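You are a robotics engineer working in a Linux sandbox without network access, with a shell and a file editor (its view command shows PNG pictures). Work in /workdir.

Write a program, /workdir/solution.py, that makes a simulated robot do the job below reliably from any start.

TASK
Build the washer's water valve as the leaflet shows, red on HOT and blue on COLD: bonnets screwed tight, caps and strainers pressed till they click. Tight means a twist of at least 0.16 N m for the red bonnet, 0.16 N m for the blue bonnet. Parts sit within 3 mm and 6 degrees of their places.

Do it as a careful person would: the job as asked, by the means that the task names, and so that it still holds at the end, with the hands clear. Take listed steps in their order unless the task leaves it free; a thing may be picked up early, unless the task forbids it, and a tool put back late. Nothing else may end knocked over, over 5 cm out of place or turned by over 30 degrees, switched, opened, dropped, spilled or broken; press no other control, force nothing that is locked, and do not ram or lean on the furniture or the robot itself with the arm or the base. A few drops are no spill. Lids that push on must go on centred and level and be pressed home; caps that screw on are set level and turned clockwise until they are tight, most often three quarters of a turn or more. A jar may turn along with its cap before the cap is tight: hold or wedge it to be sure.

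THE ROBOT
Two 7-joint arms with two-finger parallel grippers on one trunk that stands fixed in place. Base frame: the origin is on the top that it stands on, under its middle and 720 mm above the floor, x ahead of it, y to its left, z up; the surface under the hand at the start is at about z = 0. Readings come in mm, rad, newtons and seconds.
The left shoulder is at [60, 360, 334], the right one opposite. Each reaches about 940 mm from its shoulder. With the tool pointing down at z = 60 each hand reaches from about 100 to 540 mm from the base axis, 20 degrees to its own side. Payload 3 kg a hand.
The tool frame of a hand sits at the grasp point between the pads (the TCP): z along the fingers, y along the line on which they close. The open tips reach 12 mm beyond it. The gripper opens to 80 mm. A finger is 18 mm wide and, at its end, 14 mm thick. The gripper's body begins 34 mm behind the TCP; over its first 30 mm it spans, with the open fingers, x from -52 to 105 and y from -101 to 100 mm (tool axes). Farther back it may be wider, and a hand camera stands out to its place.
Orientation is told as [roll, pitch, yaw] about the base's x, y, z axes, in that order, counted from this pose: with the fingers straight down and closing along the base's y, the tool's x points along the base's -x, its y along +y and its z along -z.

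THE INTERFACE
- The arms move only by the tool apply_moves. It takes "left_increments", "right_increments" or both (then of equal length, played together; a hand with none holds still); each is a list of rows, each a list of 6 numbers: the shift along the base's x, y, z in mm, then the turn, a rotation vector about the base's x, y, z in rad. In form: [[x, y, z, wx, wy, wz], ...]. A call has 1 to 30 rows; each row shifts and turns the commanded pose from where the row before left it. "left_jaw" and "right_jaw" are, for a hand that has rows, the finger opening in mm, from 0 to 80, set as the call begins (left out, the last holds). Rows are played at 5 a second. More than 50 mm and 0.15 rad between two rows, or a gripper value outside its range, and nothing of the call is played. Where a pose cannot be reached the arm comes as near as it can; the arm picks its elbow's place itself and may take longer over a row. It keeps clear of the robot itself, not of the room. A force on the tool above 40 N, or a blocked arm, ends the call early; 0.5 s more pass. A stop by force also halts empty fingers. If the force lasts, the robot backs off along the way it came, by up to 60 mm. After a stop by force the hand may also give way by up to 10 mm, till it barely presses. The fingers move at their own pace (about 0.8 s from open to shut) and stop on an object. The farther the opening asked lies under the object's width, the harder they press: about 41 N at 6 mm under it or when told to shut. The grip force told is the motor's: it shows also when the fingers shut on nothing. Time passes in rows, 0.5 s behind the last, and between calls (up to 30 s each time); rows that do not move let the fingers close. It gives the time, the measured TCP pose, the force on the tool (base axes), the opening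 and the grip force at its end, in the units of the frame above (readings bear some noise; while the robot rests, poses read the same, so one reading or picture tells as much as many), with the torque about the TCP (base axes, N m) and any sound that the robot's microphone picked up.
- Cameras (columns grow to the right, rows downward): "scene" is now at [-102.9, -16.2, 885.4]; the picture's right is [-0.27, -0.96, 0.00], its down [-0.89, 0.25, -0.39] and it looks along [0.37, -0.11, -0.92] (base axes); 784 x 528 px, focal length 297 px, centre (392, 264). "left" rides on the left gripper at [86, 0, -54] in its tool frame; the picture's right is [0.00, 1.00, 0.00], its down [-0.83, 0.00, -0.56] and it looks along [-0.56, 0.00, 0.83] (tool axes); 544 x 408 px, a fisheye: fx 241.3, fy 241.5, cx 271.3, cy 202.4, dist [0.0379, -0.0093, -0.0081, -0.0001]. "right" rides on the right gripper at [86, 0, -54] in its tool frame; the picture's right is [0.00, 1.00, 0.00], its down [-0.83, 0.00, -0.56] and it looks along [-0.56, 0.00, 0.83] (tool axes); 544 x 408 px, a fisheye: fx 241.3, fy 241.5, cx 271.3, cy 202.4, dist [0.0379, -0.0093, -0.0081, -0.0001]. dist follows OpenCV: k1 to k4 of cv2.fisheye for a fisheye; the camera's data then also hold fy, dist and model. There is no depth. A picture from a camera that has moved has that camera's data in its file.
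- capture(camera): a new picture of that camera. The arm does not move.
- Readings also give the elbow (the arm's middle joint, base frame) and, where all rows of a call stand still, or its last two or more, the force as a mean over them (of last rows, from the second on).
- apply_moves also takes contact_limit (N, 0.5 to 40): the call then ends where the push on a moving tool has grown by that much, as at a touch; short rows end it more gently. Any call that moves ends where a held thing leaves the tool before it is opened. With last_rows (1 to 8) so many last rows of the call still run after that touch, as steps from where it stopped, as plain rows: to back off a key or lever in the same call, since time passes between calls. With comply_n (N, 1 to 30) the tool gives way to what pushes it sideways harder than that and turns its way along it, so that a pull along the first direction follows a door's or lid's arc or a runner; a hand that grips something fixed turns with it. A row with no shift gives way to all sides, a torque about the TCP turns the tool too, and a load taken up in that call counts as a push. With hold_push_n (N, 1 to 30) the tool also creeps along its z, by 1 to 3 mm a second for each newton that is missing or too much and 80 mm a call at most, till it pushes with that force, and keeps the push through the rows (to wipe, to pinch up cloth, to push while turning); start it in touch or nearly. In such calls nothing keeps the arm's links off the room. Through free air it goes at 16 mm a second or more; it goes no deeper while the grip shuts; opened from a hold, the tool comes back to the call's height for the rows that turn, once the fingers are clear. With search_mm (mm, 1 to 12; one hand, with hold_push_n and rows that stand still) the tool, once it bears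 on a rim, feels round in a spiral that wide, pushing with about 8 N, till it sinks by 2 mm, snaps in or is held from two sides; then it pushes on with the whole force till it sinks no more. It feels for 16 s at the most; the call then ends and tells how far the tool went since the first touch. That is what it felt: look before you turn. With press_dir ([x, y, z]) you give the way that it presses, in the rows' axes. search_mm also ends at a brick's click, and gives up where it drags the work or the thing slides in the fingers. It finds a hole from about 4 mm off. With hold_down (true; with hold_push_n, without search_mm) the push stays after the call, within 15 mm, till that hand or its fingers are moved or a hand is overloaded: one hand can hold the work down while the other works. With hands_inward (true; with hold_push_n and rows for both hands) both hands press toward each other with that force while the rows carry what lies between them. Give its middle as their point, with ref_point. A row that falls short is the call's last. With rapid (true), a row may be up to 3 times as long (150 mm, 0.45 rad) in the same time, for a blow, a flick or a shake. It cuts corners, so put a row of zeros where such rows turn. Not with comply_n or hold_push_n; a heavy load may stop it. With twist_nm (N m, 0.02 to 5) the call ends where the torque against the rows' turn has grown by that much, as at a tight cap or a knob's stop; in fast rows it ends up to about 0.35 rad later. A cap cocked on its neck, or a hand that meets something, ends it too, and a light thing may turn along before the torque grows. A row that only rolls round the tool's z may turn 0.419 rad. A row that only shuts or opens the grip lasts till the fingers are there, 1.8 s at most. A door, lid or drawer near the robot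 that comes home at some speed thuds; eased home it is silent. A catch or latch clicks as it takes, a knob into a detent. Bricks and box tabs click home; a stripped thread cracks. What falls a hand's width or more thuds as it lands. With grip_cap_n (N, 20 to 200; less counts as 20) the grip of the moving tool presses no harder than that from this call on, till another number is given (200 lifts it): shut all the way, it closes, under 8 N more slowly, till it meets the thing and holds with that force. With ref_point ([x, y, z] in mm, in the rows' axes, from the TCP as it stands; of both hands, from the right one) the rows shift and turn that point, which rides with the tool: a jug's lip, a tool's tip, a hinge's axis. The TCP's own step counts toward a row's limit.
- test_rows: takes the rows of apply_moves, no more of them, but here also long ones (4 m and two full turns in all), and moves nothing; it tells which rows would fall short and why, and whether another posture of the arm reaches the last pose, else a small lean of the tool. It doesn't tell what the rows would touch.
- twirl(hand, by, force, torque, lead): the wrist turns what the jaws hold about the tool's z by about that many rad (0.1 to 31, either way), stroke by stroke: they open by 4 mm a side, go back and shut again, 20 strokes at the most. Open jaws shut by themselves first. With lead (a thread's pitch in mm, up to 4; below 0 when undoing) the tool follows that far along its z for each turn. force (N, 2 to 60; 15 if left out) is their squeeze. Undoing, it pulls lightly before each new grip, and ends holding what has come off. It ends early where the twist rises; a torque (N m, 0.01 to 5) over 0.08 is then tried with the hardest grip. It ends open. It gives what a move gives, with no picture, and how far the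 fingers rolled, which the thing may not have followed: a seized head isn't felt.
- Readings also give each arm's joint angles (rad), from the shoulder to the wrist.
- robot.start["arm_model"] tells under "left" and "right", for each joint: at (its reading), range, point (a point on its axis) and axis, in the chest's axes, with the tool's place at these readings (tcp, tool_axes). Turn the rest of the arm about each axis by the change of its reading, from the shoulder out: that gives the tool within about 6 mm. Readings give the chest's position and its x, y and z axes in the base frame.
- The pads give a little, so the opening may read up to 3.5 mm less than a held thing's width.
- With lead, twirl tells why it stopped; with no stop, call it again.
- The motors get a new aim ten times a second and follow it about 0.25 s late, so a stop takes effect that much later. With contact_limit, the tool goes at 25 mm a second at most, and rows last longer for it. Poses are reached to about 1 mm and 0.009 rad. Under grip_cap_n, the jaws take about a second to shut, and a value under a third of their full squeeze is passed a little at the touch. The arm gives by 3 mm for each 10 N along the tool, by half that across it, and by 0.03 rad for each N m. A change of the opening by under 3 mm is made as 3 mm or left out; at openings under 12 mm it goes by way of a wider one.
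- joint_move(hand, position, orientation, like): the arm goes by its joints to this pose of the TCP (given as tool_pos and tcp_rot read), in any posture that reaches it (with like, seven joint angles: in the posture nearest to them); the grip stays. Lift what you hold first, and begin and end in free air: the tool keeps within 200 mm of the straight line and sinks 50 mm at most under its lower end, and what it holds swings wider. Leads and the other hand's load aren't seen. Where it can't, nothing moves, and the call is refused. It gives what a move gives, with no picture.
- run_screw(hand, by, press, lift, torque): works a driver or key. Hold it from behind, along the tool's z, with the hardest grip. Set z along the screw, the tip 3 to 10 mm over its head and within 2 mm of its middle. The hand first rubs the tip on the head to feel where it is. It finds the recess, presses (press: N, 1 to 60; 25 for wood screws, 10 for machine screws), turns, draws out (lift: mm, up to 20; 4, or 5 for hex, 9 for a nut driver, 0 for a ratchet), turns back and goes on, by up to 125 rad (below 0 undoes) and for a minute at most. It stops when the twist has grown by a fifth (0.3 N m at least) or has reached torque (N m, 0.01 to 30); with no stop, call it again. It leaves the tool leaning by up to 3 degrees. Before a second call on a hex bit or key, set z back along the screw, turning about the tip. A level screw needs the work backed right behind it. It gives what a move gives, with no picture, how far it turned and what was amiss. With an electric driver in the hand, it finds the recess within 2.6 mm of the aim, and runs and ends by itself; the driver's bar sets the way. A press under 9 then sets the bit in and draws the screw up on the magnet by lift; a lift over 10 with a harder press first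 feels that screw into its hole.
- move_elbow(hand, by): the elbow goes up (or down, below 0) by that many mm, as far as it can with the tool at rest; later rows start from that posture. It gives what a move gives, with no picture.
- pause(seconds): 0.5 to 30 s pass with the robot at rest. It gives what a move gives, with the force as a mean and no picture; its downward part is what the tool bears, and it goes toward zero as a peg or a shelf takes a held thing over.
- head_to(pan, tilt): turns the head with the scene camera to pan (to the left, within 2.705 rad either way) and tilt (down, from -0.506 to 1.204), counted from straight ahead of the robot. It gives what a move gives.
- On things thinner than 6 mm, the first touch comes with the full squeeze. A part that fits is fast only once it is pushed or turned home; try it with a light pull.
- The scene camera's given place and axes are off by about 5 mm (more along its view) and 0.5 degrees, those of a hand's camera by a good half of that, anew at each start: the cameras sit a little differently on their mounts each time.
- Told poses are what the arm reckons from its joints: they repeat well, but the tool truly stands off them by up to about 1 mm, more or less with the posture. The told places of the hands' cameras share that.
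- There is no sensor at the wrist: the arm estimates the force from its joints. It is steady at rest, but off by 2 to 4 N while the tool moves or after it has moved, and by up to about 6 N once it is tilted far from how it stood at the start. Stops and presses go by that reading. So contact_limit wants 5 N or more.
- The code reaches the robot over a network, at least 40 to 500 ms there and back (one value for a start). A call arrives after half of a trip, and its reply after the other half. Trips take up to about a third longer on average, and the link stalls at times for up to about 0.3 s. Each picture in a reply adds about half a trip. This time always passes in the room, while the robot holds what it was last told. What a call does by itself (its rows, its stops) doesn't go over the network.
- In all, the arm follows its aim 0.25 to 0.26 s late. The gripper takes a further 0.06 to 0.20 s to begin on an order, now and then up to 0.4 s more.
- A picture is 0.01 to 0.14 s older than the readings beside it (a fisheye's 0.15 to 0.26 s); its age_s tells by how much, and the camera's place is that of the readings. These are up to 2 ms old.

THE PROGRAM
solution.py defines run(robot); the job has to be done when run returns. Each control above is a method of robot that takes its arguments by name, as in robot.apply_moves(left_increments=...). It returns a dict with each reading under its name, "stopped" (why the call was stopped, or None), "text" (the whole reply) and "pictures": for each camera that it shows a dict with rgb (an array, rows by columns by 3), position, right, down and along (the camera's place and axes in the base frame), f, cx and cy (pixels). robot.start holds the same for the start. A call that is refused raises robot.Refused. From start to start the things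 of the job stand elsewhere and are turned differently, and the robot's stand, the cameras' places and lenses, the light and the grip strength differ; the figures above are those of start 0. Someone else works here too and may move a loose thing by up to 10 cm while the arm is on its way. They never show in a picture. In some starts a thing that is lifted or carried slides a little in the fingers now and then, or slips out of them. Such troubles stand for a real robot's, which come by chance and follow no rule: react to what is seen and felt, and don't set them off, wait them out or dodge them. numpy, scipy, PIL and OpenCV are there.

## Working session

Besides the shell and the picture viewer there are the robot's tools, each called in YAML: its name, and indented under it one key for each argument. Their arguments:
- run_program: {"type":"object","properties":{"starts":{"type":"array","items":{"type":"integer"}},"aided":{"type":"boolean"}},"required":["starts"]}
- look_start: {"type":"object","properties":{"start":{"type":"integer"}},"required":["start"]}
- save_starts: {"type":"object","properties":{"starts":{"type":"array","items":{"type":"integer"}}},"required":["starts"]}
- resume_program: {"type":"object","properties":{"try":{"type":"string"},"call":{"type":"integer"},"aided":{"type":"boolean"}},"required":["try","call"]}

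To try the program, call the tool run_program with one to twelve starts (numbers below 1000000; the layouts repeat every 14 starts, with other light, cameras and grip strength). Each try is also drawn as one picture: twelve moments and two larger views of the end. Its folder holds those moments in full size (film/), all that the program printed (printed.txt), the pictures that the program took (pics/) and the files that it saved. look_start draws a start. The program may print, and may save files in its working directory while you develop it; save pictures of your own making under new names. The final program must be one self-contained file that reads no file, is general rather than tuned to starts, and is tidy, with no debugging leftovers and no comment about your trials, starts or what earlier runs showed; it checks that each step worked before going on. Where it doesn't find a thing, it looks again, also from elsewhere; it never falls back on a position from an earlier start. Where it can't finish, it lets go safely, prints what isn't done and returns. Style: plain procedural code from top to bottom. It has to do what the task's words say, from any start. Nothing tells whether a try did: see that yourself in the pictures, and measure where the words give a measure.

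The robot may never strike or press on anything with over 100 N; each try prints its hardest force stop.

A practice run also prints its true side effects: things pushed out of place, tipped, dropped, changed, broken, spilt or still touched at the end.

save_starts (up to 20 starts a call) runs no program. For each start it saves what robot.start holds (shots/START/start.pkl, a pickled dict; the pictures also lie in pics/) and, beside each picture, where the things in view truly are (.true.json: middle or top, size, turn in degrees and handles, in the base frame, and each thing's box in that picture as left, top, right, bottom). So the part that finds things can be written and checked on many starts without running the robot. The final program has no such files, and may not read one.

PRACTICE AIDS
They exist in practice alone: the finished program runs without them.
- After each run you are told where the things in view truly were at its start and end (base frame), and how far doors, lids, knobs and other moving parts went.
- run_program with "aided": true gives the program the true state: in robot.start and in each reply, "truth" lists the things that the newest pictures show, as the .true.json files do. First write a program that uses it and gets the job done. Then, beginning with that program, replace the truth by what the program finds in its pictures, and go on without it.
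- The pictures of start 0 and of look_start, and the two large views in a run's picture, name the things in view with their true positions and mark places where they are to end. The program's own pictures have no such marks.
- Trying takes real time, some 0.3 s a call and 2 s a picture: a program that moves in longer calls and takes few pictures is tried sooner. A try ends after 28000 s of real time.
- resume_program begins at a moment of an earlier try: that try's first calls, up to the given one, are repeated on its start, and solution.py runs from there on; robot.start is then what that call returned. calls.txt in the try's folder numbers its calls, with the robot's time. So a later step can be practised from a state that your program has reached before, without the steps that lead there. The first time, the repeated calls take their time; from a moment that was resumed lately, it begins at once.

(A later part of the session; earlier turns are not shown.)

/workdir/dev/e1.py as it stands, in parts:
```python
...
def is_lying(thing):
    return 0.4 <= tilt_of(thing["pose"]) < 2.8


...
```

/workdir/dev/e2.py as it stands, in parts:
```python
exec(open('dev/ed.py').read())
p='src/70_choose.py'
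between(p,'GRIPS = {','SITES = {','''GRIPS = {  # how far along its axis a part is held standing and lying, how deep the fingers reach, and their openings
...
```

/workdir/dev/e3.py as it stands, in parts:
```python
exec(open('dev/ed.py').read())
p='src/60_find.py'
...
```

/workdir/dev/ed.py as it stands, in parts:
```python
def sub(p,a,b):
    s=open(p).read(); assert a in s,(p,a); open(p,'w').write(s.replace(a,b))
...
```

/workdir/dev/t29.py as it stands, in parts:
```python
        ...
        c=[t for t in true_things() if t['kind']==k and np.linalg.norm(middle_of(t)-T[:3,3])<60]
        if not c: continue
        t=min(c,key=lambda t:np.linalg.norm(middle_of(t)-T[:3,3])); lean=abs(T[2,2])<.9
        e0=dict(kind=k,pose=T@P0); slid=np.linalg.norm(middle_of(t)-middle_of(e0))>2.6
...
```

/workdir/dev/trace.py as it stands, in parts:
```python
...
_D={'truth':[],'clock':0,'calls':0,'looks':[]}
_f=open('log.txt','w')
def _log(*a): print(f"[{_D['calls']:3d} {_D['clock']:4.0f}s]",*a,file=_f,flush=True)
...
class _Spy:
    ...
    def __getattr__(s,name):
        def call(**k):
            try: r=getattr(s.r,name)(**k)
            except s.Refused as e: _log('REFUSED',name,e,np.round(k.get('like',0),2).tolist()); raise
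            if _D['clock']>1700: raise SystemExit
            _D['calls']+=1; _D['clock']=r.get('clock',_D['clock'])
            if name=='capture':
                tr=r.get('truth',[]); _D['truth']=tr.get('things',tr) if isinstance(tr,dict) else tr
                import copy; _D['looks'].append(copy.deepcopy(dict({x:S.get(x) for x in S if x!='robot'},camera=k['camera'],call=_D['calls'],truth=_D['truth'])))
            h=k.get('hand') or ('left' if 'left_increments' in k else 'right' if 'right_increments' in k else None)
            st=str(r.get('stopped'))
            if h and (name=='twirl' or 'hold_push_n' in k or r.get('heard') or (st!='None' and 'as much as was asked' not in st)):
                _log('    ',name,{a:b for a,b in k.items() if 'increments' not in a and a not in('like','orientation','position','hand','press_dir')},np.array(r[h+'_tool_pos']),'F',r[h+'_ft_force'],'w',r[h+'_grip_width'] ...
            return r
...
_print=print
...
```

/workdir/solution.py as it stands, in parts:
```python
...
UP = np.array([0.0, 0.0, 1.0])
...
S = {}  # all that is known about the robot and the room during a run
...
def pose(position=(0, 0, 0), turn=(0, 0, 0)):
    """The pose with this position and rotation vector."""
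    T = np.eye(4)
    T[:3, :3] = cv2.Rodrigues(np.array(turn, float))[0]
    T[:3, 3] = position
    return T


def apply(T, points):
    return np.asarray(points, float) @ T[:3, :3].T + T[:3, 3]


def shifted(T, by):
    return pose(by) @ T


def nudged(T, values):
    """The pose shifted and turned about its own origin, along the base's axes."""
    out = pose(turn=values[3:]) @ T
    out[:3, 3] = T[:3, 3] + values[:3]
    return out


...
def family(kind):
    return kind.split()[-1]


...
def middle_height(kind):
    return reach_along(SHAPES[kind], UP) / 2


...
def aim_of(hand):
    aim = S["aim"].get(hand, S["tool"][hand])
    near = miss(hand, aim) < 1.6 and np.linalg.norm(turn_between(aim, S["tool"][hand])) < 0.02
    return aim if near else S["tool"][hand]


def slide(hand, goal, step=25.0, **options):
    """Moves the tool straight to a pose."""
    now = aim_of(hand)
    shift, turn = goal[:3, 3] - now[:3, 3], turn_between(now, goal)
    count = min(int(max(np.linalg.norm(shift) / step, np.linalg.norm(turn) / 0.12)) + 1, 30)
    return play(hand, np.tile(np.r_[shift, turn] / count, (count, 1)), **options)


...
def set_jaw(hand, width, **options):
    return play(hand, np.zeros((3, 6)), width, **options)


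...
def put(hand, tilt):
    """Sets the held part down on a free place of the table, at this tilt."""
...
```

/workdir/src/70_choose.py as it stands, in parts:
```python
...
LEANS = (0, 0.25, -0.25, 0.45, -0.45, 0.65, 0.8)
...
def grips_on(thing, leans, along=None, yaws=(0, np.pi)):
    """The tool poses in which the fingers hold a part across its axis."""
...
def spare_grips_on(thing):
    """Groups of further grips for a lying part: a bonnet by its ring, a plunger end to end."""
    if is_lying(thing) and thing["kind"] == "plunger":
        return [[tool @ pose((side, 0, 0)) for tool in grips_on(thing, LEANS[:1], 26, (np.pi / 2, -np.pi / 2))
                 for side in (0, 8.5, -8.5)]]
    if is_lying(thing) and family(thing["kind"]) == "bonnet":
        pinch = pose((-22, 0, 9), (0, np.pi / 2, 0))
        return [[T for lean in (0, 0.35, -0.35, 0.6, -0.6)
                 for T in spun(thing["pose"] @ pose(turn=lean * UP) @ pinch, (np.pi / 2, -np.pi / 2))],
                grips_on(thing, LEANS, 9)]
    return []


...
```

```bash
cd /workdir; cat > dev/e7.py <<'EOF'
exec(open('dev/ed.py').read())
sub('src/70_choose.py','''a bonnet by its ring, a plunger end to end."""
    if is_lying(thing) and thing["kind"] == "plunger":
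        return [[tool @ pose((side, 0, 0)) for tool in grips_on(thing, LEANS[:1], 26, (np.pi / 2, -np.pi / 2))
                 for side in (0, 8.5, -8.5)]]
''','''a bonnet by its ring, others end to end."""
    if is_lying(thing) and family(thing["kind"]) in ("plunger", "coil", "cap"):
        tools = grips_on(thing, LEANS[:3], middle_height(thing["kind"]), (np.pi / 2, -np.pi / 2))
        return [[tool @ pose((side, 0, 0)) for tool in tools for side in (0, 8.5, -8.5)]]
''')
sub('dev/t39.py',"        t=c[0];","        if not c: continue\n        t=c[0];")
EOF
python dev/e7.py
cat > dev/inject.py <<'EOF'

# ======== development only: let parts slip on purpose
_INJ={'done':set()}
_grip=grip
def grip(hand,thing,tool):
    _grip(hand,thing,tool)
    kind=thing['kind']; key=(kind,len(S['fixed']))
    red=apply(np.linalg.inv(S['fixed'][0]['pose']),S['home']['pose'][:3,3])[0]<0
    if key in _INJ['done'] or family(kind)=='bonnet' or not (red or kind in ('plunger','coil')): return
    _INJ['done'].add(key); rng=_INJ.setdefault('rng',np.random.default_rng(int(abs(S['middle'][0])*1e4)))
    a=rng.uniform(0,2*np.pi); t=rng.uniform(0.5,1)*{'plunger':0.12,'coil':0.6}.get(kind,0.5)
    slide(hand,shifted(aim_of(hand),rng.uniform(55,70)*UP),step=15)
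    slide(hand,nudged(aim_of(hand),np.r_[rng.uniform(-3,3,2),0,t*np.cos(a),t*np.sin(a),0]))
    set_jaw(hand,S['jaw'][hand]+14); S['robot'].pause(seconds=1)
    slide(hand,nudged(aim_of(hand),np.r_[0,0,0,-t*np.cos(a),-t*np.sin(a),0])); set_jaw(hand,0)
    _log('DROPPED',kind,f'{t:.2f}')
_install=install
def install(*a):
    try: _install(*a)
    except Trouble as e:
        _log('FAILED',a,e); _print('FAILED',a,e); S['barred']=[]
        if S['held']: put(S['working'],S['held']['attitude'])
EOF
sed -i "s/if _D\['clock'\]>1700/if _D['clock']>_LIMIT/; s/^_f=open('log.txt','w')/_f=open('log.txt','w'); _LIMIT=1900/" dev/trace.py; echo '_LIMIT=2800' >> dev/inject.py
cat src/*.py dev/trace.py dev/inject.py > solution.py; python -c "import solution"; 
export OMP_NUM_THREADS=1 OPENBLAS_NUM_THREADS=1; K=coil,cap; timeout 560 python dev/t39.py $K 0 1 2 3 4 5 6 > /tmp/o0 2>&1 & timeout 560 python dev/t39.py $K 7 8 9 10 11 12 13 > /tmp/o1 2>&1; wait; cat /tmp/o0 /tmp/o1
```

```text
0 coil:B-14>-14/t90 B-23>63/t4 B-0; coil:B14>14/t90 B-23>63/t4[8s] B-0; red ca:B14>14/t90[15s] B-23>57/t10[13s] B0; blue c:B-23>52/t106 B-23>57/t10[16s] B-0 70s
1 coil:B46>46/t90 B-23>63/t4 B0; coil:h-23>63/t4 B0; red ca:B14>14/t90 B-23>57/t10[13s] B0; blue c:h-23>52/t106 B-23>57/t10[14s] B0 43s
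2 coil:h-23>63/t4 B0; coil:!!!!!!![196. 395.] tilt 1.6; red ca:h40>-34/t16 B0; blue c:B-23>52/t106[12s] B-29>57/t4[20s] B0 41s
3 coil:B-23>63/t4[12s] B-0; coil:h40>-40/t10 B0; red ca:B-0>-0/t90 B-23>57/t10[20s] B0; blue c:h-23>52/t106[15s] h40>-34/t16[12s] B-0 62s
4 coil:B-0>-0/t90 B-23>63/t4 B-0; coil:B-23>63/t4 B-0; red ca:B-0>-0/t90 B-23>57/t10[16s] B-0; blue c:h-23>52/t106[11s] h-23>57/t10[12s] B-0 54s
5 coil:B-0>-0/t90 B40>-40/t10 B0; coil:B-23>63/t4 B0; red ca:B-0>-0/t90 B-23>57/t10[13s] B-0; blue c:B-23>52/t106[11s] B-23>57/t10[9s] B-0 44s
6 coil:B40>-40/t10 B-0; coil:h-23>63/t4 B-0; red ca:h-23>57/t10[13s] B-0; blue c:B-23>52/t106[18s] B-29>57/t4[18s] B-0 57s
7 coil:B-0>-0/t90 B-23>63/t4 B0; coil:B-0>-0/t90 B-23>63/t4[14s] B-0; red ca:!!!!!!![ 178. -274.] tilt 1.6; blue c:B-23>52/t106[9s] B-23>57/t10[9s] B0 50s
8 coil:B-0>-0/t90 B-23>63/t4 B-0; coil:h40>-40/t10 B-0; red ca:B-23>57/t10[19s] B0; blue c:B-23>52/t106[14s] B40>-34/t16[8s] B0 61s
9 coil:!!!!!!![208. 276.] tilt 1.6; coil:h-29>63/t2[9s] B0; red ca:B-0>-0/t90 B-23>57/t10[11s] B-0; blue c:B-23>52/t106[13s] B-23>57/t10 B-0 43s
10 coil:B-23>63/t4[10s] B-0; coil:h40>-40/t10 B-0; red ca:!!!!!!![ 195. -336.] tilt 1.6; blue c:B-23>52/t106[9s] B-23>57/t10[16s] B-0 36s
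11 coil:B-0>-0/t90 B-23>63/t4 B-0; coil:!!!!!!![  79. -240.] tilt 1.6; red ca:B-0>-0/t90 B-23>57/t10[17s] B0 26s
12 coil:B-0>-0/t90 B-29>63/t2[10s] B0; coil:B37>37/t90[13s] B40>-40/t10 B-0; red ca:B-0>-0/t90 B-23>57/t10 B0; blue c:B-23>52/t106 B-29>57/t4[23s] B-0 63s
13 coil:h46>-40/t4 B0; coil:B-0>-0/t90 B40>-40/t10 B-0; red ca:B14>14/t90 B-23>57/t10[22s] B0; blue c:B-23>52/t106[18s] B-23>57/t10[17s] B-0 70s
```

run_program:
  starts: [560,561,562,563,564,565,566,568,569,570,572,573]
  aided: true

```text
start 560: the program ran to its end; ended at 629 s after 234 calls; force stops 0; side effects: wv plunger hot is still touched; picture: runs/018_start560/film.png
truly, at the start (base frame, mm): black diaphragm middle [291.0, 65.0, 9.0], turned 116.0 degrees; steel plunger middle [439.0, -285.0, 32.0], turned -71.0 degrees; solenoid coil middle [64.0, 111.0, 17.0], turned 143.0 degrees; black diaphragm middle [557.0, -402.0, 9.0], turned 101.0 degrees; steel plunger middle [457.0, -338.0, 32.0], turned -71.0 degrees; solenoid coil middle [500.0, -190.0, 17.0], turned 43.0 degrees; red bonnet middle [433.0, -474.0, 16.0], turned 176.0 degrees; red coil cap middle [-51.0, -156.0, 13.0], turned -168.0 degrees; inlet strainer middle [409.0, -188.0, 14.0], turned 11.0 degrees; blue bonnet middle [404.0, -52.0, 16.0], turned 71.0 degrees; blue coil cap middle [282.0, -372.0, 13.0], turned -149.0 degrees; inlet strainer middle [542.0, -455.0, 14.0], turned -135.0 degrees; leaflet middle [568.0, 10.0, 133.0], turned -49.0 degrees; plunger holder middle [448.0, -311.0, 11.0], turned -71.0 degrees
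truly, at the end (base frame, mm): steel plunger middle [517.0, -259.0, 83.0], turned -70.0 degrees; solenoid coil middle [64.0, 111.0, 17.0], turned 143.0 degrees; steel plunger middle [457.0, -338.0, 32.0], turned -71.0 degrees; solenoid coil middle [500.0, -190.0, 17.0], turned 43.0 degrees; red bonnet middle [267.0, -171.0, 72.0], turned -21.0 degrees; red coil cap middle [-51.0, -156.0, 13.0], turned -168.0 degrees; inlet strainer middle [409.0, -188.0, 14.0], turned 11.0 degrees; blue bonnet middle [324.0, -228.0, 72.0], turned -14.0 degrees; blue coil cap middle [282.0, -372.0, 13.0], turned -149.0 degrees; inlet strainer middle [542.0, -455.0, 14.0], turned -135.0 degrees; plunger holder middle [448.0, -311.0, 11.0], turned -71.0 degrees; leaflet middle [568.0, 10.0, 133.0], turned -49.0 degrees
the diaphragm slipped out of the fingers; trying again
the plunger slipped out of the fingers; trying again
there is no place to set the plunger down; trying again
there is no place to set the plunger down; trying again
there is no place to set the plunger down; trying again
there is no place to set the plunger down; trying again
there is no place to set the plunger down; trying again
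there is no place to set the plunger down; trying again
there is no place to set the plunger down; trying again
there is no place to set the plunger down; trying again
there is no place to set the plunger down; trying again
FAILED ('plunger', 'red') the plunger could not be fitted
Stopped: there is no place to set the plunger down.
Not done: plunger on the red side, plunger on the blue side, coil on the red side, coil on the blue side, cap on the red side, cap on the blue side, strainer on the red side, strainer on the blue side
The hands are not put away: there is no place to set the plunger down.

start 561: the program ran to its end; ended at 2804 s after 1712 calls; force stops 0; side effects: none; picture: runs/018_start561/film.png
truly, at the start (base frame, mm): black diaphragm middle [400.0, -85.0, 9.0], turned -67.0 degrees; steel plunger middle [368.0, -361.0, 32.0], turned -43.0 degrees; solenoid coil middle [251.0, -370.0, 17.0], turned -74.0 degrees; black diaphragm middle [565.0, -236.0, 9.0], turned -162.0 degrees; steel plunger middle [409.0, -399.0, 32.0], turned -43.0 degrees; solenoid coil middle [529.0, -351.0, 17.0], turned 140.0 degrees; red bonnet middle [342.0, -487.0, 16.0], turned 177.0 degrees; red coil cap middle [114.0, -128.0, 13.0], turned -97.0 degrees; inlet strainer middle [145.0, 0.0, 14.0], turned 170.0 degrees; blue bonnet middle [124.0, -231.0, 16.0], turned 153.0 degrees; blue coil cap middle [625.0, -398.0, 13.0], turned -140.0 degrees; inlet strainer middle [602.0, -468.0, 14.0], turned 118.0 degrees; leaflet middle [543.0, 15.0, 133.0], turned -49.0 degrees; plunger holder middle [389.0, -380.0, 11.0], turned -43.0 degrees
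truly, at the end (base frame, mm): steel plunger middle [363.0, -347.0, 38.0], turned -38.0 degrees; solenoid coil middle [251.0, -370.0, 17.0], turned -74.0 degrees; steel plunger middle [267.0, -172.0, 87.0], turned -30.0 degrees; solenoid coil middle [529.0, -351.0, 17.0], turned 140.0 degrees; red bonnet middle [267.0, -171.0, 72.0], turned -57.0 degrees; red coil cap middle [114.0, -128.0, 13.0], turned -97.0 degrees; inlet strainer middle [145.0, 0.0, 14.0], turned 170.0 degrees; blue bonnet middle [324.0, -228.0, 72.0], turned 179.0 degrees; blue coil cap middle [625.0, -398.0, 13.0], turned -140.0 degrees; inlet strainer middle [602.0, -468.0, 14.0], turned 118.0 degrees; leaflet middle [543.0, 15.0, 133.0], turned -49.0 degrees
the diaphragm slipped out of the fingers; trying again
the plunger slipped out of the fingers; trying again
the fingers do not feel the plunger where it was seen; trying again
the fingers do not feel the plunger where it was seen; trying again
the fingers do not feel the plunger where it was seen; trying again
the fingers do not feel the plunger where it was seen; trying again
the fingers do not feel the plunger where it was seen; trying again
the fingers do not feel the plunger where it was seen; trying again
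the plunger does not come to hand; trying again
the plunger does not come to hand; trying again

start 562: the program ran to its end; ended at 1968 s after 796 calls; force stops 0; side effects: none; picture: runs/018_start562/film.png
truly, at the start (base frame, mm): black diaphragm middle [334.0, 119.0, 9.0], turned -174.0 degrees; steel plunger middle [158.0, 123.0, 32.0], turned -151.0 degrees; solenoid coil middle [543.0, 276.0, 17.0], turned -162.0 degrees; black diaphragm middle [58.0, -131.0, 9.0], turned -154.0 degrees; solenoid coil middle [205.0, 384.0, 17.0], turned -105.0 degrees; red bonnet middle [260.0, -11.0, 16.0], turned 98.0 degrees; red coil cap middle [623.0, 438.0, 13.0], turned -123.0 degrees; inlet strainer middle [485.0, 402.0, 14.0], turned -129.0 degrees; blue bonnet middle [373.0, 351.0, 16.0], turned 176.0 degrees; blue coil cap middle [155.0, -58.0, 13.0], turned 15.0 degrees; inlet strainer middle [328.0, 18.0, 14.0], turned -25.0 degrees; leaflet middle [600.0, 59.0, 133.0], turned -140.0 degrees
truly, at the end (base frame, mm): steel plunger middle [196.0, 141.0, 18.0], turned 9.0 degrees; solenoid coil middle [328.0, 224.0, 75.0], turned -135.0 degrees; solenoid coil middle [176.0, 347.0, 19.0], turned -93.0 degrees; red bonnet middle [324.0, 228.0, 72.0], turned -9.0 degrees; red coil cap middle [324.0, 228.0, 106.0], turned -12.0 degrees; inlet strainer middle [284.0, 267.0, 42.0], turned -68.0 degrees; blue bonnet middle [267.0, 171.0, 72.0], turned -45.0 degrees; blue coil cap middle [267.0, 171.0, 106.0], turned 30.0 degrees; inlet strainer middle [346.0, 162.0, 12.0], turned -19.0 degrees
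the diaphragm slipped out of the fingers; trying again
the plunger slipped out of the fingers; trying again
no hand can get at the plunger; trying again
no hand can get at the plunger; trying again
no hand can get at the plunger; trying again
no hand can get at the plunger; trying again
no hand can get at the plunger; trying again
no hand can get at the plunger; trying again
no hand can get at the plunger; trying again
no hand can get at the plunger; trying again
no hand can get at the plunger; trying again
no hand can get at the plunger; trying again
FAILED ('plunger', 'blue') the plunger could not be fitted
the coil slipped out of the fingers; trying again
no hand can get at the coil; trying again
no hand can get at the coil; trying again
no hand can get at the coil; trying again
no hand can get at the coil; trying again
no hand can get at the coil; trying again
no hand can get at the coil; trying again
no hand can get at the coil; trying again
no hand can get at the coil; trying again
no hand can get at the coil; trying again
no hand can get at the coil; trying again
FAILED ('coil', 'blue') the coil could not be fitted
the red cap slipped out of the fingers; trying again
the red cap slipped out of the fingers; trying again
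the strainer slipped out of the fingers; trying again
no hand can get at the strainer; trying again
no hand can get at the strainer; trying again
no hand can get at the strainer; trying again
no hand can get at the strainer; trying again
no hand can get at the strainer; trying again
no hand can get at the strainer; trying again
no hand can get at the strainer; trying again
no hand can get at the strainer; trying again
no hand can get at the strainer; trying again
no hand can get at the strainer; trying again
FAILED ('strainer', 'blue') the strainer could not be fitted
The valve is built.

start 563: the program ran to its end; ended at 2804 s after 1284 calls; force stops 0; side effects: none; picture: runs/018_start563/film.png
truly, at the start (base frame, mm): black diaphragm middle [295.0, 10.0, 9.0], turned 167.0 degrees; steel plunger middle [462.0, -249.0, 32.0], turned -12.0 degrees; solenoid coil middle [183.0, 0.0, 17.0], turned 175.0 degrees; black diaphragm middle [350.0, -365.0, 9.0], turned -18.0 degrees; steel plunger middle [517.0, -260.0, 32.0], turned -12.0 degrees; solenoid coil middle [635.0, -428.0, 17.0], turned 180.0 degrees; red bonnet middle [530.0, -519.0, 16.0], turned -38.0 degrees; red coil cap middle [155.0, -138.0, 13.0], turned -91.0 degrees; inlet strainer middle [141.0, -265.0, 14.0], turned 69.0 degrees; blue bonnet middle [44.0, -162.0, 16.0], turned -149.0 degrees; blue coil cap middle [269.0, -553.0, 13.0], turned 74.0 degrees; inlet strainer middle [422.0, -311.0, 14.0], turned -113.0 degrees; leaflet middle [603.0, -57.0, 133.0], turned -32.0 degrees; plunger holder middle [489.0, -255.0, 11.0], turned -12.0 degrees
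truly, at the end (base frame, mm): solenoid coil middle [272.0, -167.0, 75.0], turned -44.0 degrees; solenoid coil middle [328.0, -223.0, 75.0], turned -43.0 degrees; red bonnet middle [267.0, -171.0, 72.0], turned 73.0 degrees; red coil cap middle [267.0, -171.0, 106.0], turned -61.0 degrees; inlet strainer middle [228.0, -211.0, 42.0], turned -143.0 degrees; blue bonnet middle [324.0, -228.0, 72.0], turned 31.0 degrees; blue coil cap middle [324.0, -228.0, 106.0], turned 74.0 degrees; inlet strainer middle [360.0, -232.0, 17.0], turned -103.0 degrees
the diaphragm slipped out of the fingers; trying again
the blue bonnet does not go in; trying again
the blue bonnet does not screw down; trying again
the blue bonnet slipped out of the fingers; trying again
the plunger slipped out of the fingers; trying again
the plunger slipped out of the fingers; trying again
no plunger is to be found; trying again
no plunger is to be found; trying again
the coil slipped out of the fingers; trying again
the coil slipped out of the fingers; trying again
the red cap slipped out of the fingers; trying again
the strainer slipped out of the fingers; trying again
the hand is stopped on its way down to the strainer; trying again
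no hand can get at the strainer; trying again

start 564: the program ran to its end; ended at 677 s after 276 calls; force stops 1, the hardest at 40 N; side effects: none; picture: runs/018_start564/film.png
truly, at the start (base frame, mm): black diaphragm middle [100.0, -44.0, 9.0], turned -173.0 degrees; steel plunger middle [450.0, -331.0, 32.0], turned -9.0 degrees; solenoid coil middle [253.0, 52.0, 17.0], turned 0.0 degrees; black diaphragm middle [603.0, -425.0, 9.0], turned 23.0 degrees; steel plunger middle [505.0, -339.0, 32.0], turned -9.0 degrees; solenoid coil middle [430.0, -103.0, 17.0], turned -144.0 degrees; red bonnet middle [261.0, -521.0, 16.0], turned -90.0 degrees; red coil cap middle [302.0, -98.0, 13.0], turned 52.0 degrees; inlet strainer middle [179.0, -316.0, 14.0], turned 141.0 degrees; blue bonnet middle [141.0, 112.0, 16.0], turned 38.0 degrees; blue coil cap middle [442.0, -496.0, 13.0], turned -151.0 degrees; inlet strainer middle [230.0, -369.0, 14.0], turned 85.0 degrees; leaflet middle [552.0, 8.0, 133.0], turned -40.0 degrees; plunger holder middle [478.0, -335.0, 11.0], turned -9.0 degrees
truly, at the end (base frame, mm): steel plunger middle [401.0, -218.0, 5.0], turned 118.0 degrees; solenoid coil middle [253.0, 52.0, 17.0], turned 0.0 degrees; steel plunger middle [506.0, -340.0, 32.0], turned -9.0 degrees; solenoid coil middle [430.0, -103.0, 17.0], turned -144.0 degrees; red bonnet middle [267.0, -171.0, 72.0], turned -20.0 degrees; red coil cap middle [302.0, -98.0, 13.0], turned 52.0 degrees; inlet strainer middle [179.0, -316.0, 14.0], turned 141.0 degrees; blue bonnet middle [324.0, -228.0, 72.0], turned 71.0 degrees; blue coil cap middle [442.0, -496.0, 13.0], turned -151.0 degrees; inlet strainer middle [230.0, -369.0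, 14.0], turned 85.0 degrees; plunger holder middle [478.0, -335.0, 11.0], turned -9.0 degrees; leaflet middle [552.0, 8.0, 133.0], turned -40.0 degrees
the diaphragm slipped out of the fingers; trying again
the plunger slipped out of the fingers; trying again
there is no place to set the plunger down; trying again
there is no place to set the plunger down; trying again
there is no place to set the plunger down; trying again
there is no place to set the plunger down; trying again
there is no place to set the plunger down; trying again
there is no place to set the plunger down; trying again
there is no place to set the plunger down; trying again
there is no place to set the plunger down; trying again
there is no place to set the plunger down; trying again
FAILED ('plunger', 'red') the plunger could not be fitted
Stopped: there is no place to set the plunger down.
Not done: plunger on the red side, plunger on the blue side, coil on the red side, coil on the blue side, cap on the red side, cap on the blue side, strainer on the red side, strainer on the blue side
The hands are not put away: there is no place to set the plunger down.

start 565: the program ran to its end; ended at 1734 s after 852 calls; force stops 0; side effects: none; picture: runs/018_start565/film.png
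truly, at the start (base frame, mm): black diaphragm middle [169.0, 48.0, 9.0], turned -45.0 degrees; steel plunger middle [409.0, -302.0, 32.0], turned -39.0 degrees; solenoid coil middle [247.0, -38.0, 17.0], turned 111.0 degrees; black diaphragm middle [665.0, -274.0, 9.0], turned 87.0 degrees; steel plunger middle [452.0, -338.0, 32.0], turned -39.0 degrees; solenoid coil middle [421.0, -178.0, 17.0], turned 107.0 degrees; red bonnet middle [431.0, -497.0, 16.0], turned -67.0 degrees; red coil cap middle [333.0, -115.0, 13.0], turned -164.0 degrees; inlet strainer middle [95.0, -45.0, 14.0], turned 121.0 degrees; blue bonnet middle [238.0, 100.0, 16.0], turned 33.0 degrees; blue coil cap middle [373.0, -363.0, 13.0], turned -84.0 degrees; inlet strainer middle [514.0, -326.0, 14.0], turned 44.0 degrees; leaflet middle [558.0, 2.0, 133.0], turned -29.0 degrees; plunger holder middle [430.0, -320.0, 11.0], turned -39.0 degrees
truly, at the end (base frame, mm): 
the diaphragm slipped out of the fingers; trying again
the plunger slipped out of the fingers; trying again
the plunger slipped out of the fingers; trying again
the coil slipped out of the fingers; trying again
the coil slipped out of the fingers; trying again
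the red cap slipped out of the fingers; trying again
the strainer slipped out of the fingers; trying again
the fingers do not feel the strainer where it was seen; trying again
the fingers do not feel the strainer where it was seen; trying again
the fingers do not feel the strainer where it was seen; trying again
the fingers do not feel the strainer where it was seen; trying again
the fingers do not feel the strainer where it was seen; trying again
the fingers do not feel the strainer where it was seen; trying again
the fingers do not feel the strainer where it was seen; trying again
the hand is stopped on its way down to the strainer; trying again
the fingers do not feel the strainer where it was seen; trying again
the fingers do not feel the strainer where it was seen; trying again
the fingers do not feel the strainer where it was seen; trying again
FAILED ('strainer', 'blue') the strainer could not be fitted
The valve is built.

start 566: the program ran to its end; ended at 821 s after 277 calls; force stops 0; side effects: wv plunger hot is still touched; picture: runs/018_start566/film.png
truly, at the start (base frame, mm): black diaphragm middle [451.0, 265.0, 9.0], turned -8.0 degrees; solenoid coil middle [516.0, 402.0, 17.0], turned -87.0 degrees; black diaphragm middle [395.0, 98.0, 9.0], turned 113.0 degrees; solenoid coil middle [374.0, 340.0, 17.0], turned 98.0 degrees; red bonnet middle [73.0, 218.0, 16.0], turned 76.0 degrees; red coil cap middle [390.0, 418.0, 13.0], turned 3.0 degrees; inlet strainer middle [218.0, 262.0, 14.0], turned 173.0 degrees; blue bonnet middle [634.0, 345.0, 16.0], turned -19.0 degrees; blue coil cap middle [-93.0, 175.0, 13.0], turned 71.0 degrees; inlet strainer middle [50.0, -75.0, 14.0], turned -106.0 degrees; leaflet middle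 [568.0, -9.0, 133.0], turned -144.0 degrees
truly, at the end (base frame, mm): black diaphragm middle [267.0, 171.0, 52.0], turned 7.0 degrees; steel plunger middle [193.0, 85.0, 94.0], turned -7.0 degrees; solenoid coil middle [516.0, 402.0, 17.0], turned -87.0 degrees; steel plunger middle [93.0, 57.0, 32.0], turned -162.0 degrees; solenoid coil middle [374.0, 340.0, 17.0], turned 98.0 degrees; red bonnet middle [324.0, 228.0, 72.0], turned 17.0 degrees; red coil cap middle [390.0, 418.0, 13.0], turned 3.0 degrees; inlet strainer middle [218.0, 262.0, 14.0], turned 173.0 degrees; blue bonnet middle [267.0, 171.0, 72.0], turned 44.0 degrees; blue coil cap middle [-93.0, 175.0, 13.0], turned 71.0 degrees; inlet strainer middle [50.0, -75.0, 14.0], turned -106.0 degrees; plunger holder middle [119.0, 66.0, 11.0], turned -162.0 degrees; leaflet middle [568.0, -9.0, 133.0], turned -144.0 degrees
the diaphragm slipped out of the fingers; trying again
the plunger slipped out of the fingers; trying again
there is no place to set the plunger down; trying again
there is no place to set the plunger down; trying again
there is no place to set the plunger down; trying again
there is no place to set the plunger down; trying again
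there is no place to set the plunger down; trying again
there is no place to set the plunger down; trying again
there is no place to set the plunger down; trying again
there is no place to set the plunger down; trying again
there is no place to set the plunger down; trying again
FAILED ('plunger', 'red') the plunger could not be fitted
Stopped: there is no place to set the plunger down.
Not done: plunger on the red side, plunger on the blue side, coil on the red side, coil on the blue side, cap on the red side, cap on the blue side, strainer on the red side, strainer on the blue side
The hands are not put away: there is no place to set the plunger down.

start 568: the program ran to its end; ended at 683 s after 249 calls; force stops 0; side effects: wv plunger hot is still touched; picture: runs/018_start568/film.png
truly, at the start (base frame, mm): black diaphragm middle [243.0, -9.0, 9.0], turned 79.0 degrees; steel plunger middle [420.0, -183.0, 32.0], turned -37.0 degrees; solenoid coil middle [153.0, 106.0, 17.0], turned -163.0 degrees; black diaphragm middle [337.0, -101.0, 9.0], turned 15.0 degrees; steel plunger middle [465.0, -216.0, 32.0], turned -37.0 degrees; solenoid coil middle [293.0, -401.0, 17.0], turned 91.0 degrees; red bonnet middle [585.0, -424.0, 16.0], turned -2.0 degrees; red coil cap middle [290.0, -61.0, 13.0], turned 66.0 degrees; inlet strainer middle [107.0, 43.0, 14.0], turned 60.0 degrees; blue bonnet middle [140.0, -82.0, 16.0], turned 71.0 degrees; blue coil cap middle [558.0, -227.0, 13.0], turned -96.0 degrees; inlet strainer middle [668.0, -292.0, 14.0], turned 3.0 degrees; leaflet middle [577.0, -17.0, 133.0], turned -47.0 degrees; plunger holder middle [442.0, -199.0, 11.0], turned -37.0 degrees
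truly, at the end (base frame, mm): steel plunger middle [406.0, -282.0, 81.0], turned -88.0 degrees; solenoid coil middle [153.0, 106.0, 17.0], turned -163.0 degrees; steel plunger middle [465.0, -216.0, 32.0], turned -37.0 degrees; solenoid coil middle [293.0, -401.0, 17.0], turned 91.0 degrees; red bonnet middle [267.0, -171.0, 72.0], turned -61.0 degrees; red coil cap middle [290.0, -61.0, 13.0], turned 66.0 degrees; inlet strainer middle [107.0, 43.0, 14.0], turned 60.0 degrees; blue bonnet middle [324.0, -228.0, 72.0], turned 17.0 degrees; blue coil cap middle [558.0, -227.0, 13.0], turned -96.0 degrees; plunger holder middle [442.0, -199.0, 11.0], turned -37.0 degrees; leaflet middle [577.0, -17.0, 133.0], turned -47.0 degrees
the diaphragm slipped out of the fingers; trying again
the hand is stopped on its way down to the blue bonnet; trying again
the plunger slipped out of the fingers; trying again
there is no place to set the plunger down; trying again
there is no place to set the plunger down; trying again
there is no place to set the plunger down; trying again
there is no place to set the plunger down; trying again
there is no place to set the plunger down; trying again
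there is no place to set the plunger down; trying again
there is no place to set the plunger down; trying again
there is no place to set the plunger down; trying again
there is no place to set the plunger down; trying again
FAILED ('plunger', 'red') the plunger could not be fitted
Stopped: there is no place to set the plunger down.
Not done: plunger on the red side, plunger on the blue side, coil on the red side, coil on the blue side, cap on the red side, cap on the blue side, strainer on the red side, strainer on the blue side
The hands are not put away: there is no place to set the plunger down.

start 569: the program ran to its end; ended at 2474 s after 1109 calls; force stops 0; side effects: none; picture: runs/018_start569/film.png
truly, at the start (base frame, mm): black diaphragm middle [605.0, 310.0, 9.0], turned -116.0 degrees; steel plunger middle [246.0, 9.0, 32.0], turned -149.0 degrees; solenoid coil middle [207.0, 286.0, 17.0], turned -61.0 degrees; black diaphragm middle [28.0, -114.0, 9.0], turned 79.0 degrees; steel plunger middle [199.0, -20.0, 32.0], turned -149.0 degrees; solenoid coil middle [426.0, 286.0, 17.0], turned 118.0 degrees; red bonnet middle [351.0, 80.0, 16.0], turned 171.0 degrees; red coil cap middle [379.0, 353.0, 13.0], turned -146.0 degrees; inlet strainer middle [353.0, 440.0, 14.0], turned -152.0 degrees; blue bonnet middle [501.0, 252.0, 16.0], turned 89.0 degrees; blue coil cap middle [415.0, 159.0, 13.0], turned 154.0 degrees; inlet strainer middle [338.0, -99.0, 14.0], turned 175.0 degrees; leaflet middle [572.0, 41.0, 133.0], turned -143.0 degrees
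truly, at the end (base frame, mm): solenoid coil middle [155.0, 237.0, 17.0], turned -75.0 degrees; steel plunger middle [62.0, 19.0, 5.0], turned -28.0 degrees; solenoid coil middle [329.0, 224.0, 75.0], turned -134.0 degrees; red bonnet middle [324.0, 228.0, 72.0], turned 3.0 degrees; red coil cap middle [324.0, 228.0, 106.0], turned -159.0 degrees; inlet strainer middle [228.0, 211.0, 42.0], turned -114.0 degrees; blue bonnet middle [267.0, 171.0, 72.0], turned 80.0 degrees; blue coil cap middle [267.0, 171.0, 106.0], turned 154.0 degrees; inlet strainer middle [284.0, 267.0, 42.0], turned -130.0 degrees; plunger holder middle [222.0, -6.0, 11.0], turned -150.0 degrees
the diaphragm slipped out of the fingers; trying again
the diaphragm slipped out of the fingers; trying again
the plunger slipped out of the fingers; trying again
the plunger slipped out of the fingers; trying again
no plunger is to be found; trying again
no hand can get at the plunger; trying again
no hand can get at the plunger; trying again
no hand can get at the plunger; trying again
no hand can get at the plunger; trying again
no hand can get at the plunger; trying again
no hand can get at the plunger; trying again
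no hand can get at the plunger; trying again
no hand can get at the plunger; trying again
FAILED ('plunger', 'blue') the plunger could not be fitted
the coil slipped out of the fingers; trying again
no hand can get at the coil; trying again
no hand can get at the coil; trying again
no hand can get at the coil; trying again
no hand can get at the coil; trying again
no hand can get at the coil; trying again
no hand can get at the coil; trying again
no hand can get at the coil; trying again
no hand can get at the coil; trying again
no hand can get at the coil; trying again
no hand can get at the coil; trying again
FAILED ('coil', 'blue') the coil could not be fitted
the red cap slipped out of the fingers; trying again
no hand can get at the red cap; trying again
the strainer slipped out of the fingers; trying again
the strainer does not come to hand; trying again
the strainer does not come to hand; trying again
the strainer does not come to hand; trying again
the fingers do not feel the strainer where it was seen; trying again
the fingers do not feel the strainer where it was seen; trying again
The valve is built.

start 570: the program ran to its end; ended at 1438 s after 705 calls; force stops 0; side effects: none; picture: runs/018_start570/film.png
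truly, at the start (base frame, mm): black diaphragm middle [127.0, -36.0, 9.0], turned 54.0 degrees; steel plunger middle [428.0, -343.0, 32.0], turned -54.0 degrees; solenoid coil middle [456.0, -206.0, 17.0], turned -88.0 degrees; black diaphragm middle [293.0, -398.0, 9.0], turned 152.0 degrees; steel plunger middle [461.0, -388.0, 32.0], turned -54.0 degrees; solenoid coil middle [565.0, -424.0, 17.0], turned 19.0 degrees; red bonnet middle [375.0, -122.0, 16.0], turned 84.0 degrees; red coil cap middle [189.0, -327.0, 13.0], turned 61.0 degrees; inlet strainer middle [13.0, -172.0, 14.0], turned -34.0 degrees; blue bonnet middle [307.0, -9.0, 16.0], turned 35.0 degrees; blue coil cap middle [346.0, -374.0, 13.0], turned -70.0 degrees; inlet strainer middle [161.0, -222.0, 14.0], turned 42.0 degrees; leaflet middle [517.0, 39.0, 133.0], turned -53.0 degrees; plunger holder middle [444.0, -365.0, 11.0], turned -54.0 degrees
truly, at the end (base frame, mm): steel plunger middle [267.0, -172.0, 87.0], turned -24.0 degrees; solenoid coil middle [272.0, -167.0, 75.0], turned 134.0 degrees; solenoid coil middle [328.0, -223.0, 75.0], turned -46.0 degrees; red bonnet middle [267.0, -171.0, 72.0], turned -1.0 degrees; red coil cap middle [191.0, -251.0, 13.0], turned 84.0 degrees; inlet strainer middle [228.0, -211.0, 42.0], turned -66.0 degrees; blue bonnet middle [324.0, -228.0, 72.0], turned -46.0 degrees; blue coil cap middle [324.0, -228.0, 106.0], turned -70.0 degrees; inlet strainer middle [157.0, -297.0, 14.0], turned 32.0 degrees; leaflet middle [517.0, 39.0, 133.0], turned -53.0 degrees
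the fingers do not feel the diaphragm where it was seen; trying again
the diaphragm slipped out of the fingers; trying again
the plunger slipped out of the fingers; trying again
the plunger slipped out of the fingers; trying again
the coil slipped out of the fingers; trying again
the coil slipped out of the fingers; trying again
the red cap slipped out of the fingers; trying again
no hand can get at the red cap; trying again
no hand can get at the red cap; trying again
no hand can get at the red cap; trying again
no hand can get at the red cap; trying again
no hand can get at the red cap; trying again
no hand can get at the red cap; trying again
no hand can get at the red cap; trying again
no hand can get at the red cap; trying again
no hand can get at the red cap; trying again
FAILED ('red cap', 'red') the red cap could not be fitted
the strainer slipped out of the fingers; trying again
no hand can get at the strainer; trying again
no hand can get at the strainer; trying again
no hand can get at the strainer; trying again
no hand can get at the strainer; trying again
no hand can get at the strainer; trying again
no hand can get at the strainer; trying again
no hand can get at the strainer; trying again
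no hand can get at the strainer; trying again
no hand can get at the strainer; trying again
no hand can get at the strainer; trying again
FAILED ('strainer', 'blue') the strainer could not be fitted
The valve is built.

start 572: the program ran to its end; ended at 1308 s after 767 calls; force stops 0; side effects: none; picture: runs/018_start572/film.png
truly, at the start (base frame, mm): black diaphragm middle [395.0, 37.0, 9.0], turned -114.0 degrees; steel plunger middle [233.0, -312.0, 32.0], turned -77.0 degrees; solenoid coil middle [157.0, -9.0, 17.0], turned -21.0 degrees; black diaphragm middle [452.0, -470.0, 9.0], turned 64.0 degrees; steel plunger middle [246.0, -366.0, 32.0], turned -77.0 degrees; solenoid coil middle [405.0, -397.0, 17.0], turned 3.0 degrees; red bonnet middle [247.0, -512.0, 16.0], turned -123.0 degrees; red coil cap middle [351.0, -199.0, 13.0], turned 110.0 degrees; inlet strainer middle [367.0, 198.0, 14.0], turned -136.0 degrees; blue bonnet middle [177.0, 145.0, 16.0], turned -66.0 degrees; blue coil cap middle [129.0, -226.0, 13.0], turned 161.0 degrees; inlet strainer middle [99.0, -157.0, 14.0], turned -60.0 degrees; leaflet middle [561.0, -112.0, 133.0], turned -96.0 degrees; plunger holder middle [240.0, -339.0, 11.0], turned -77.0 degrees
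truly, at the end (base frame, mm): steel plunger middle [176.0, -323.0, 5.0], turned -79.0 degrees; solenoid coil middle [91.0, -39.0, 17.0], turned -23.0 degrees; solenoid coil middle [274.0, -110.0, 75.0], turned -90.0 degrees; red bonnet middle [268.0, -110.0, 72.0], turned 35.0 degrees; red coil cap middle [268.0, -110.0, 106.0], turned 31.0 degrees; inlet strainer middle [212.0, -110.0, 42.0], turned -153.0 degrees; blue bonnet middle [268.0, -190.0, 72.0], turned 34.0 degrees; blue coil cap middle [268.0, -190.0, 106.0], turned 132.0 degrees; inlet strainer middle [212.0, -190.0, 42.0], turned 49.0 degrees
the diaphragm slipped out of the fingers; trying again
the plunger slipped out of the fingers; trying again
no hand can get at the plunger; trying again
no hand can get at the plunger; trying again
no hand can get at the plunger; trying again
no hand can get at the plunger; trying again
no hand can get at the plunger; trying again
no hand can get at the plunger; trying again
no hand can get at the plunger; trying again
no hand can get at the plunger; trying again
no hand can get at the plunger; trying again
no hand can get at the plunger; trying again
FAILED ('plunger', 'blue') the plunger could not be fitted
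the coil slipped out of the fingers; trying again
no hand can get at the coil; trying again
no hand can get at the coil; trying again
no hand can get at the coil; trying again
no hand can get at the coil; trying again
no hand can get at the coil; trying again
no hand can get at the coil; trying again
no hand can get at the coil; trying again
no hand can get at the coil; trying again
no hand can get at the coil; trying again
no hand can get at the coil; trying again
FAILED ('coil', 'blue') the coil could not be fitted
the red cap slipped out of the fingers; trying again
the strainer slipped out of the fingers; trying again
The valve is built.

start 573: the program ran to its end; ended at 1787 s after 788 calls; force stops 0; side effects: none; picture: runs/018_start573/film.png
truly, at the start (base frame, mm): black diaphragm middle [192.0, -110.0, 9.0], turned -18.0 degrees; steel plunger middle [314.0, -373.0, 32.0], turned -29.0 degrees; solenoid coil middle [199.0, -328.0, 17.0], turned -125.0 degrees; black diaphragm middle [425.0, -129.0, 9.0], turned 147.0 degrees; steel plunger middle [363.0, -401.0, 32.0], turned -29.0 degrees; solenoid coil middle [292.0, -28.0, 17.0], turned -113.0 degrees; red bonnet middle [425.0, -278.0, 16.0], turned -156.0 degrees; red coil cap middle [381.0, -81.0, 13.0], turned 85.0 degrees; inlet strainer middle [97.0, 22.0, 14.0], turned 160.0 degrees; blue bonnet middle [196.0, 60.0, 16.0], turned 62.0 degrees; blue coil cap middle [400.0, -183.0, 13.0], turned -129.0 degrees; inlet strainer middle [493.0, -418.0, 14.0], turned 140.0 degrees; leaflet middle [558.0, -43.0, 133.0], turned -39.0 degrees; plunger holder middle [339.0, -387.0, 11.0], turned -29.0 degrees
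truly, at the end (base frame, mm): solenoid coil middle [328.0, -223.0, 75.0], turned -45.0 degrees; solenoid coil middle [272.0, -167.0, 75.0], turned -45.0 degrees; red bonnet middle [267.0, -171.0, 72.0], turned 35.0 degrees; red coil cap middle [267.0, -171.0, 106.0], turned 14.0 degrees; inlet strainer middle [228.0, -211.0, 42.0], turned 58.0 degrees; blue bonnet middle [324.0, -228.0, 72.0], turned -1.0 degrees; blue coil cap middle [324.0, -228.0, 106.0], turned -129.0 degrees; inlet strainer middle [284.0, -267.0, 42.0], turned -26.0 degrees
the diaphragm slipped out of the fingers; trying again
the plunger slipped out of the fingers; trying again
the plunger slipped out of the fingers; trying again
the coil slipped out of the fingers; trying again
the coil slipped out of the fingers; trying again
no hand can get at the coil; trying again
the red cap slipped out of the fingers; trying again
the strainer slipped out of the fingers; trying again
the fingers do not feel the strainer where it was seen; trying again
The valve is built.
```

```bash
cd /workdir; for s in 560 564 566 568; do echo == $s; awk '/install plunger red/{p=1} p' runs/018_start$s/log.txt | cut -c1-210 | head -22; done
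```

```text
== 560
[202  578s] install plunger red
[202  578s]   pick plunger left [ 441.2 -283.5   59. ] lean 0.00 tilt 0.00
[205  581s]     fit plunger moved [-0.1  0.2 -0. ] [ 0. -0.  0.] share 0.75 true-est [-0.1  0.1 -0. ] tilt 0 yaw -71.0 est yaw 109 tilt 0
[215  598s] DROPPED plunger 0.11
[216  599s] PRINT the plunger slipped out of the fingers; trying again
[216  599s] RECOVER
[222  610s]     on site None no truth
[222  610s]   pick plunger left [ 534.7 -252.2   14.5] lean -0.00 tilt 1.57
[225  616s]     fit plunger moved [-1.6  1.2 -0. ] [ 0.  -0.  -0.5] share 0.39 true-est [3.3 0.5 0.2] tilt 90 yaw -72.0 est yaw -160 tilt 90
[229  625s]     lower [ 0.1  0.1 -3.1]
[231  629s]   picked w 8.6
[231  629s]   put left 1.57
[231  629s] PRINT there is no place to set the plunger down; trying again
[231  629s] RECOVER
[231  629s]   fit_part left  2
[231  629s]   put left 1.57
[231  629s] PRINT there is no place to set the plunger down; trying again
[231  629s] RECOVER
[231  629s]   fit_part left  3
[231  629s]   put left 1.57
[231  629s] PRINT there is no place to set the plunger down; trying again
[231  629s] RECOVER
== 564
[246  628s] install plunger red
[246  628s]   pick plunger left [ 449.8 -330.2   59. ] lean -0.00 tilt 0.00
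[249  631s]     fit plunger moved [-0.5  0.1  0. ] [ 0. -0. -0.] share 0.81 true-est [ 1.1 -0.2 -0. ] tilt 0 yaw -9.0 est yaw -9 tilt 0
[259  647s] DROPPED plunger 0.07
[260  648s] PRINT the plunger slipped out of the fingers; trying again
[260  648s] RECOVER
[266  661s]     on site None true-est [134.6 -48.1 -82. ] tilt 90 yaw -61.0
[266  661s]   pick plunger left [ 419.8 -205.    14.5] lean -0.00 tilt 1.57
[269  665s]     fit plunger moved [-0.5 -0.2  0. ] [-0.  0. -1.] share 0.53 true-est [-3.4 -2.1  0.2] tilt 90 yaw -61.0 est yaw 28 tilt 90
[273  674s]     lower [ 0.6 -0.4 -2.1]
[274  675s]      apply_moves {'left_jaw': 0.0} [ 421.9 -208.7   13. ] F [-0.3, 1.1, 3.8] w 8.5 nd): the force on the tool passed its limit at 40 N (the readings are from after the stop) {"left joints allow a tu
[275  677s]   picked w 18.2
[275  677s]   put left 1.57
[275  677s] PRINT there is no place to set the plunger down; trying again
[275  677s] RECOVER
[275  677s]   fit_part left  2
[275  677s]   put left 1.57
[275  677s] PRINT there is no place to set the plunger down; trying again
[275  677s] RECOVER
[275  677s]   fit_part left  3
[275  677s]   put left 1.57
[275  677s] PRINT there is no place to set the plunger down; trying again
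== 566
[246  760s] install plunger red
[246  760s]   pick plunger right [147.   74.9  59. ] lean 0.00 tilt 0.00
[249  764s]     fit plunger moved [ 0.3  0.3 -0. ] [-0.  0.  0.] share 0.72 true-est [-0.5 -0.8  0. ] tilt 0 yaw -162.0 est yaw 17 tilt 0
[259  784s] DROPPED plunger 0.08
[260  786s] PRINT the plunger slipped out of the fingers; trying again
[260  786s] RECOVER
[266  797s]     on site None true-est [-132.  -141.6  -71. ] tilt 119 yaw -5.0
[266  797s]   pick plunger right [214.5  94.8  14.5] lean -0.00 tilt 1.57
[271  806s]     fit plunger moved [-2.3 -0.3  0. ] [ 0. -0. -3.] share 0.69 true-est [-2.4  0.1 11.2] tilt 119 yaw -5.0 est yaw 16 tilt 90
[275  816s]     lower [ 0.5 -0.1 -2.1]
[277  820s]   picked w 8.6
[277  820s]   put right 1.57
[277  820s] PRINT there is no place to set the plunger down; trying again
[277  820s] RECOVER
[277  820s]   fit_part right  2
[277  820s]   put right 1.57
[277  820s] PRINT there is no place to set the plunger down; trying again
[277  820s] RECOVER
[277  820s]   fit_part right  3
[277  820s]   put right 1.57
[277  820s] PRINT there is no place to set the plunger down; trying again
[277  820s] RECOVER
== 568
[219  626s] install plunger red
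[219  626s]   pick plunger left [ 420.9 -181.8   59. ] lean -0.00 tilt 0.00
[222  629s]     fit plunger moved [-0.   0.5 -0. ] [0. 0. 0.] share 0.83 true-est [-0.5 -1.1 -0. ] tilt 0 yaw -37.0 est yaw 143 tilt 0
[232  648s] DROPPED plunger 0.12
[233  650s] PRINT the plunger slipped out of the fingers; trying again
[233  650s] RECOVER
[239  661s]     on site None true-est [ 137.8 -111.1  -82. ] tilt 90 yaw -93.0
[239  661s]   pick plunger left [ 386.8 -283.7   14.5] lean -0.00 tilt 1.57
[243  668s]     fit plunger moved [ 0.4  1.3 -0. ] [-0.  -0.   5.4] share 0.41 true-est [1.4 0.4 0.2] tilt 90 yaw -93.0 est yaw -178 tilt 90
[247  679s]     lower [ 0.2 -0.2 -2.4]
[249  683s]   picked w 8.1
[249  683s]   put left 1.57
[249  683s] PRINT there is no place to set the plunger down; trying again
[249  683s] RECOVER
[249  683s]   fit_part left  2
[249  683s]   put left 1.57
[249  683s] PRINT there is no place to set the plunger down; trying again
[249  683s] RECOVER
[249  683s]   fit_part left  3
[249  683s]   put left 1.57
[249  683s] PRINT there is no place to set the plunger down; trying again
[249  683s] RECOVER
```

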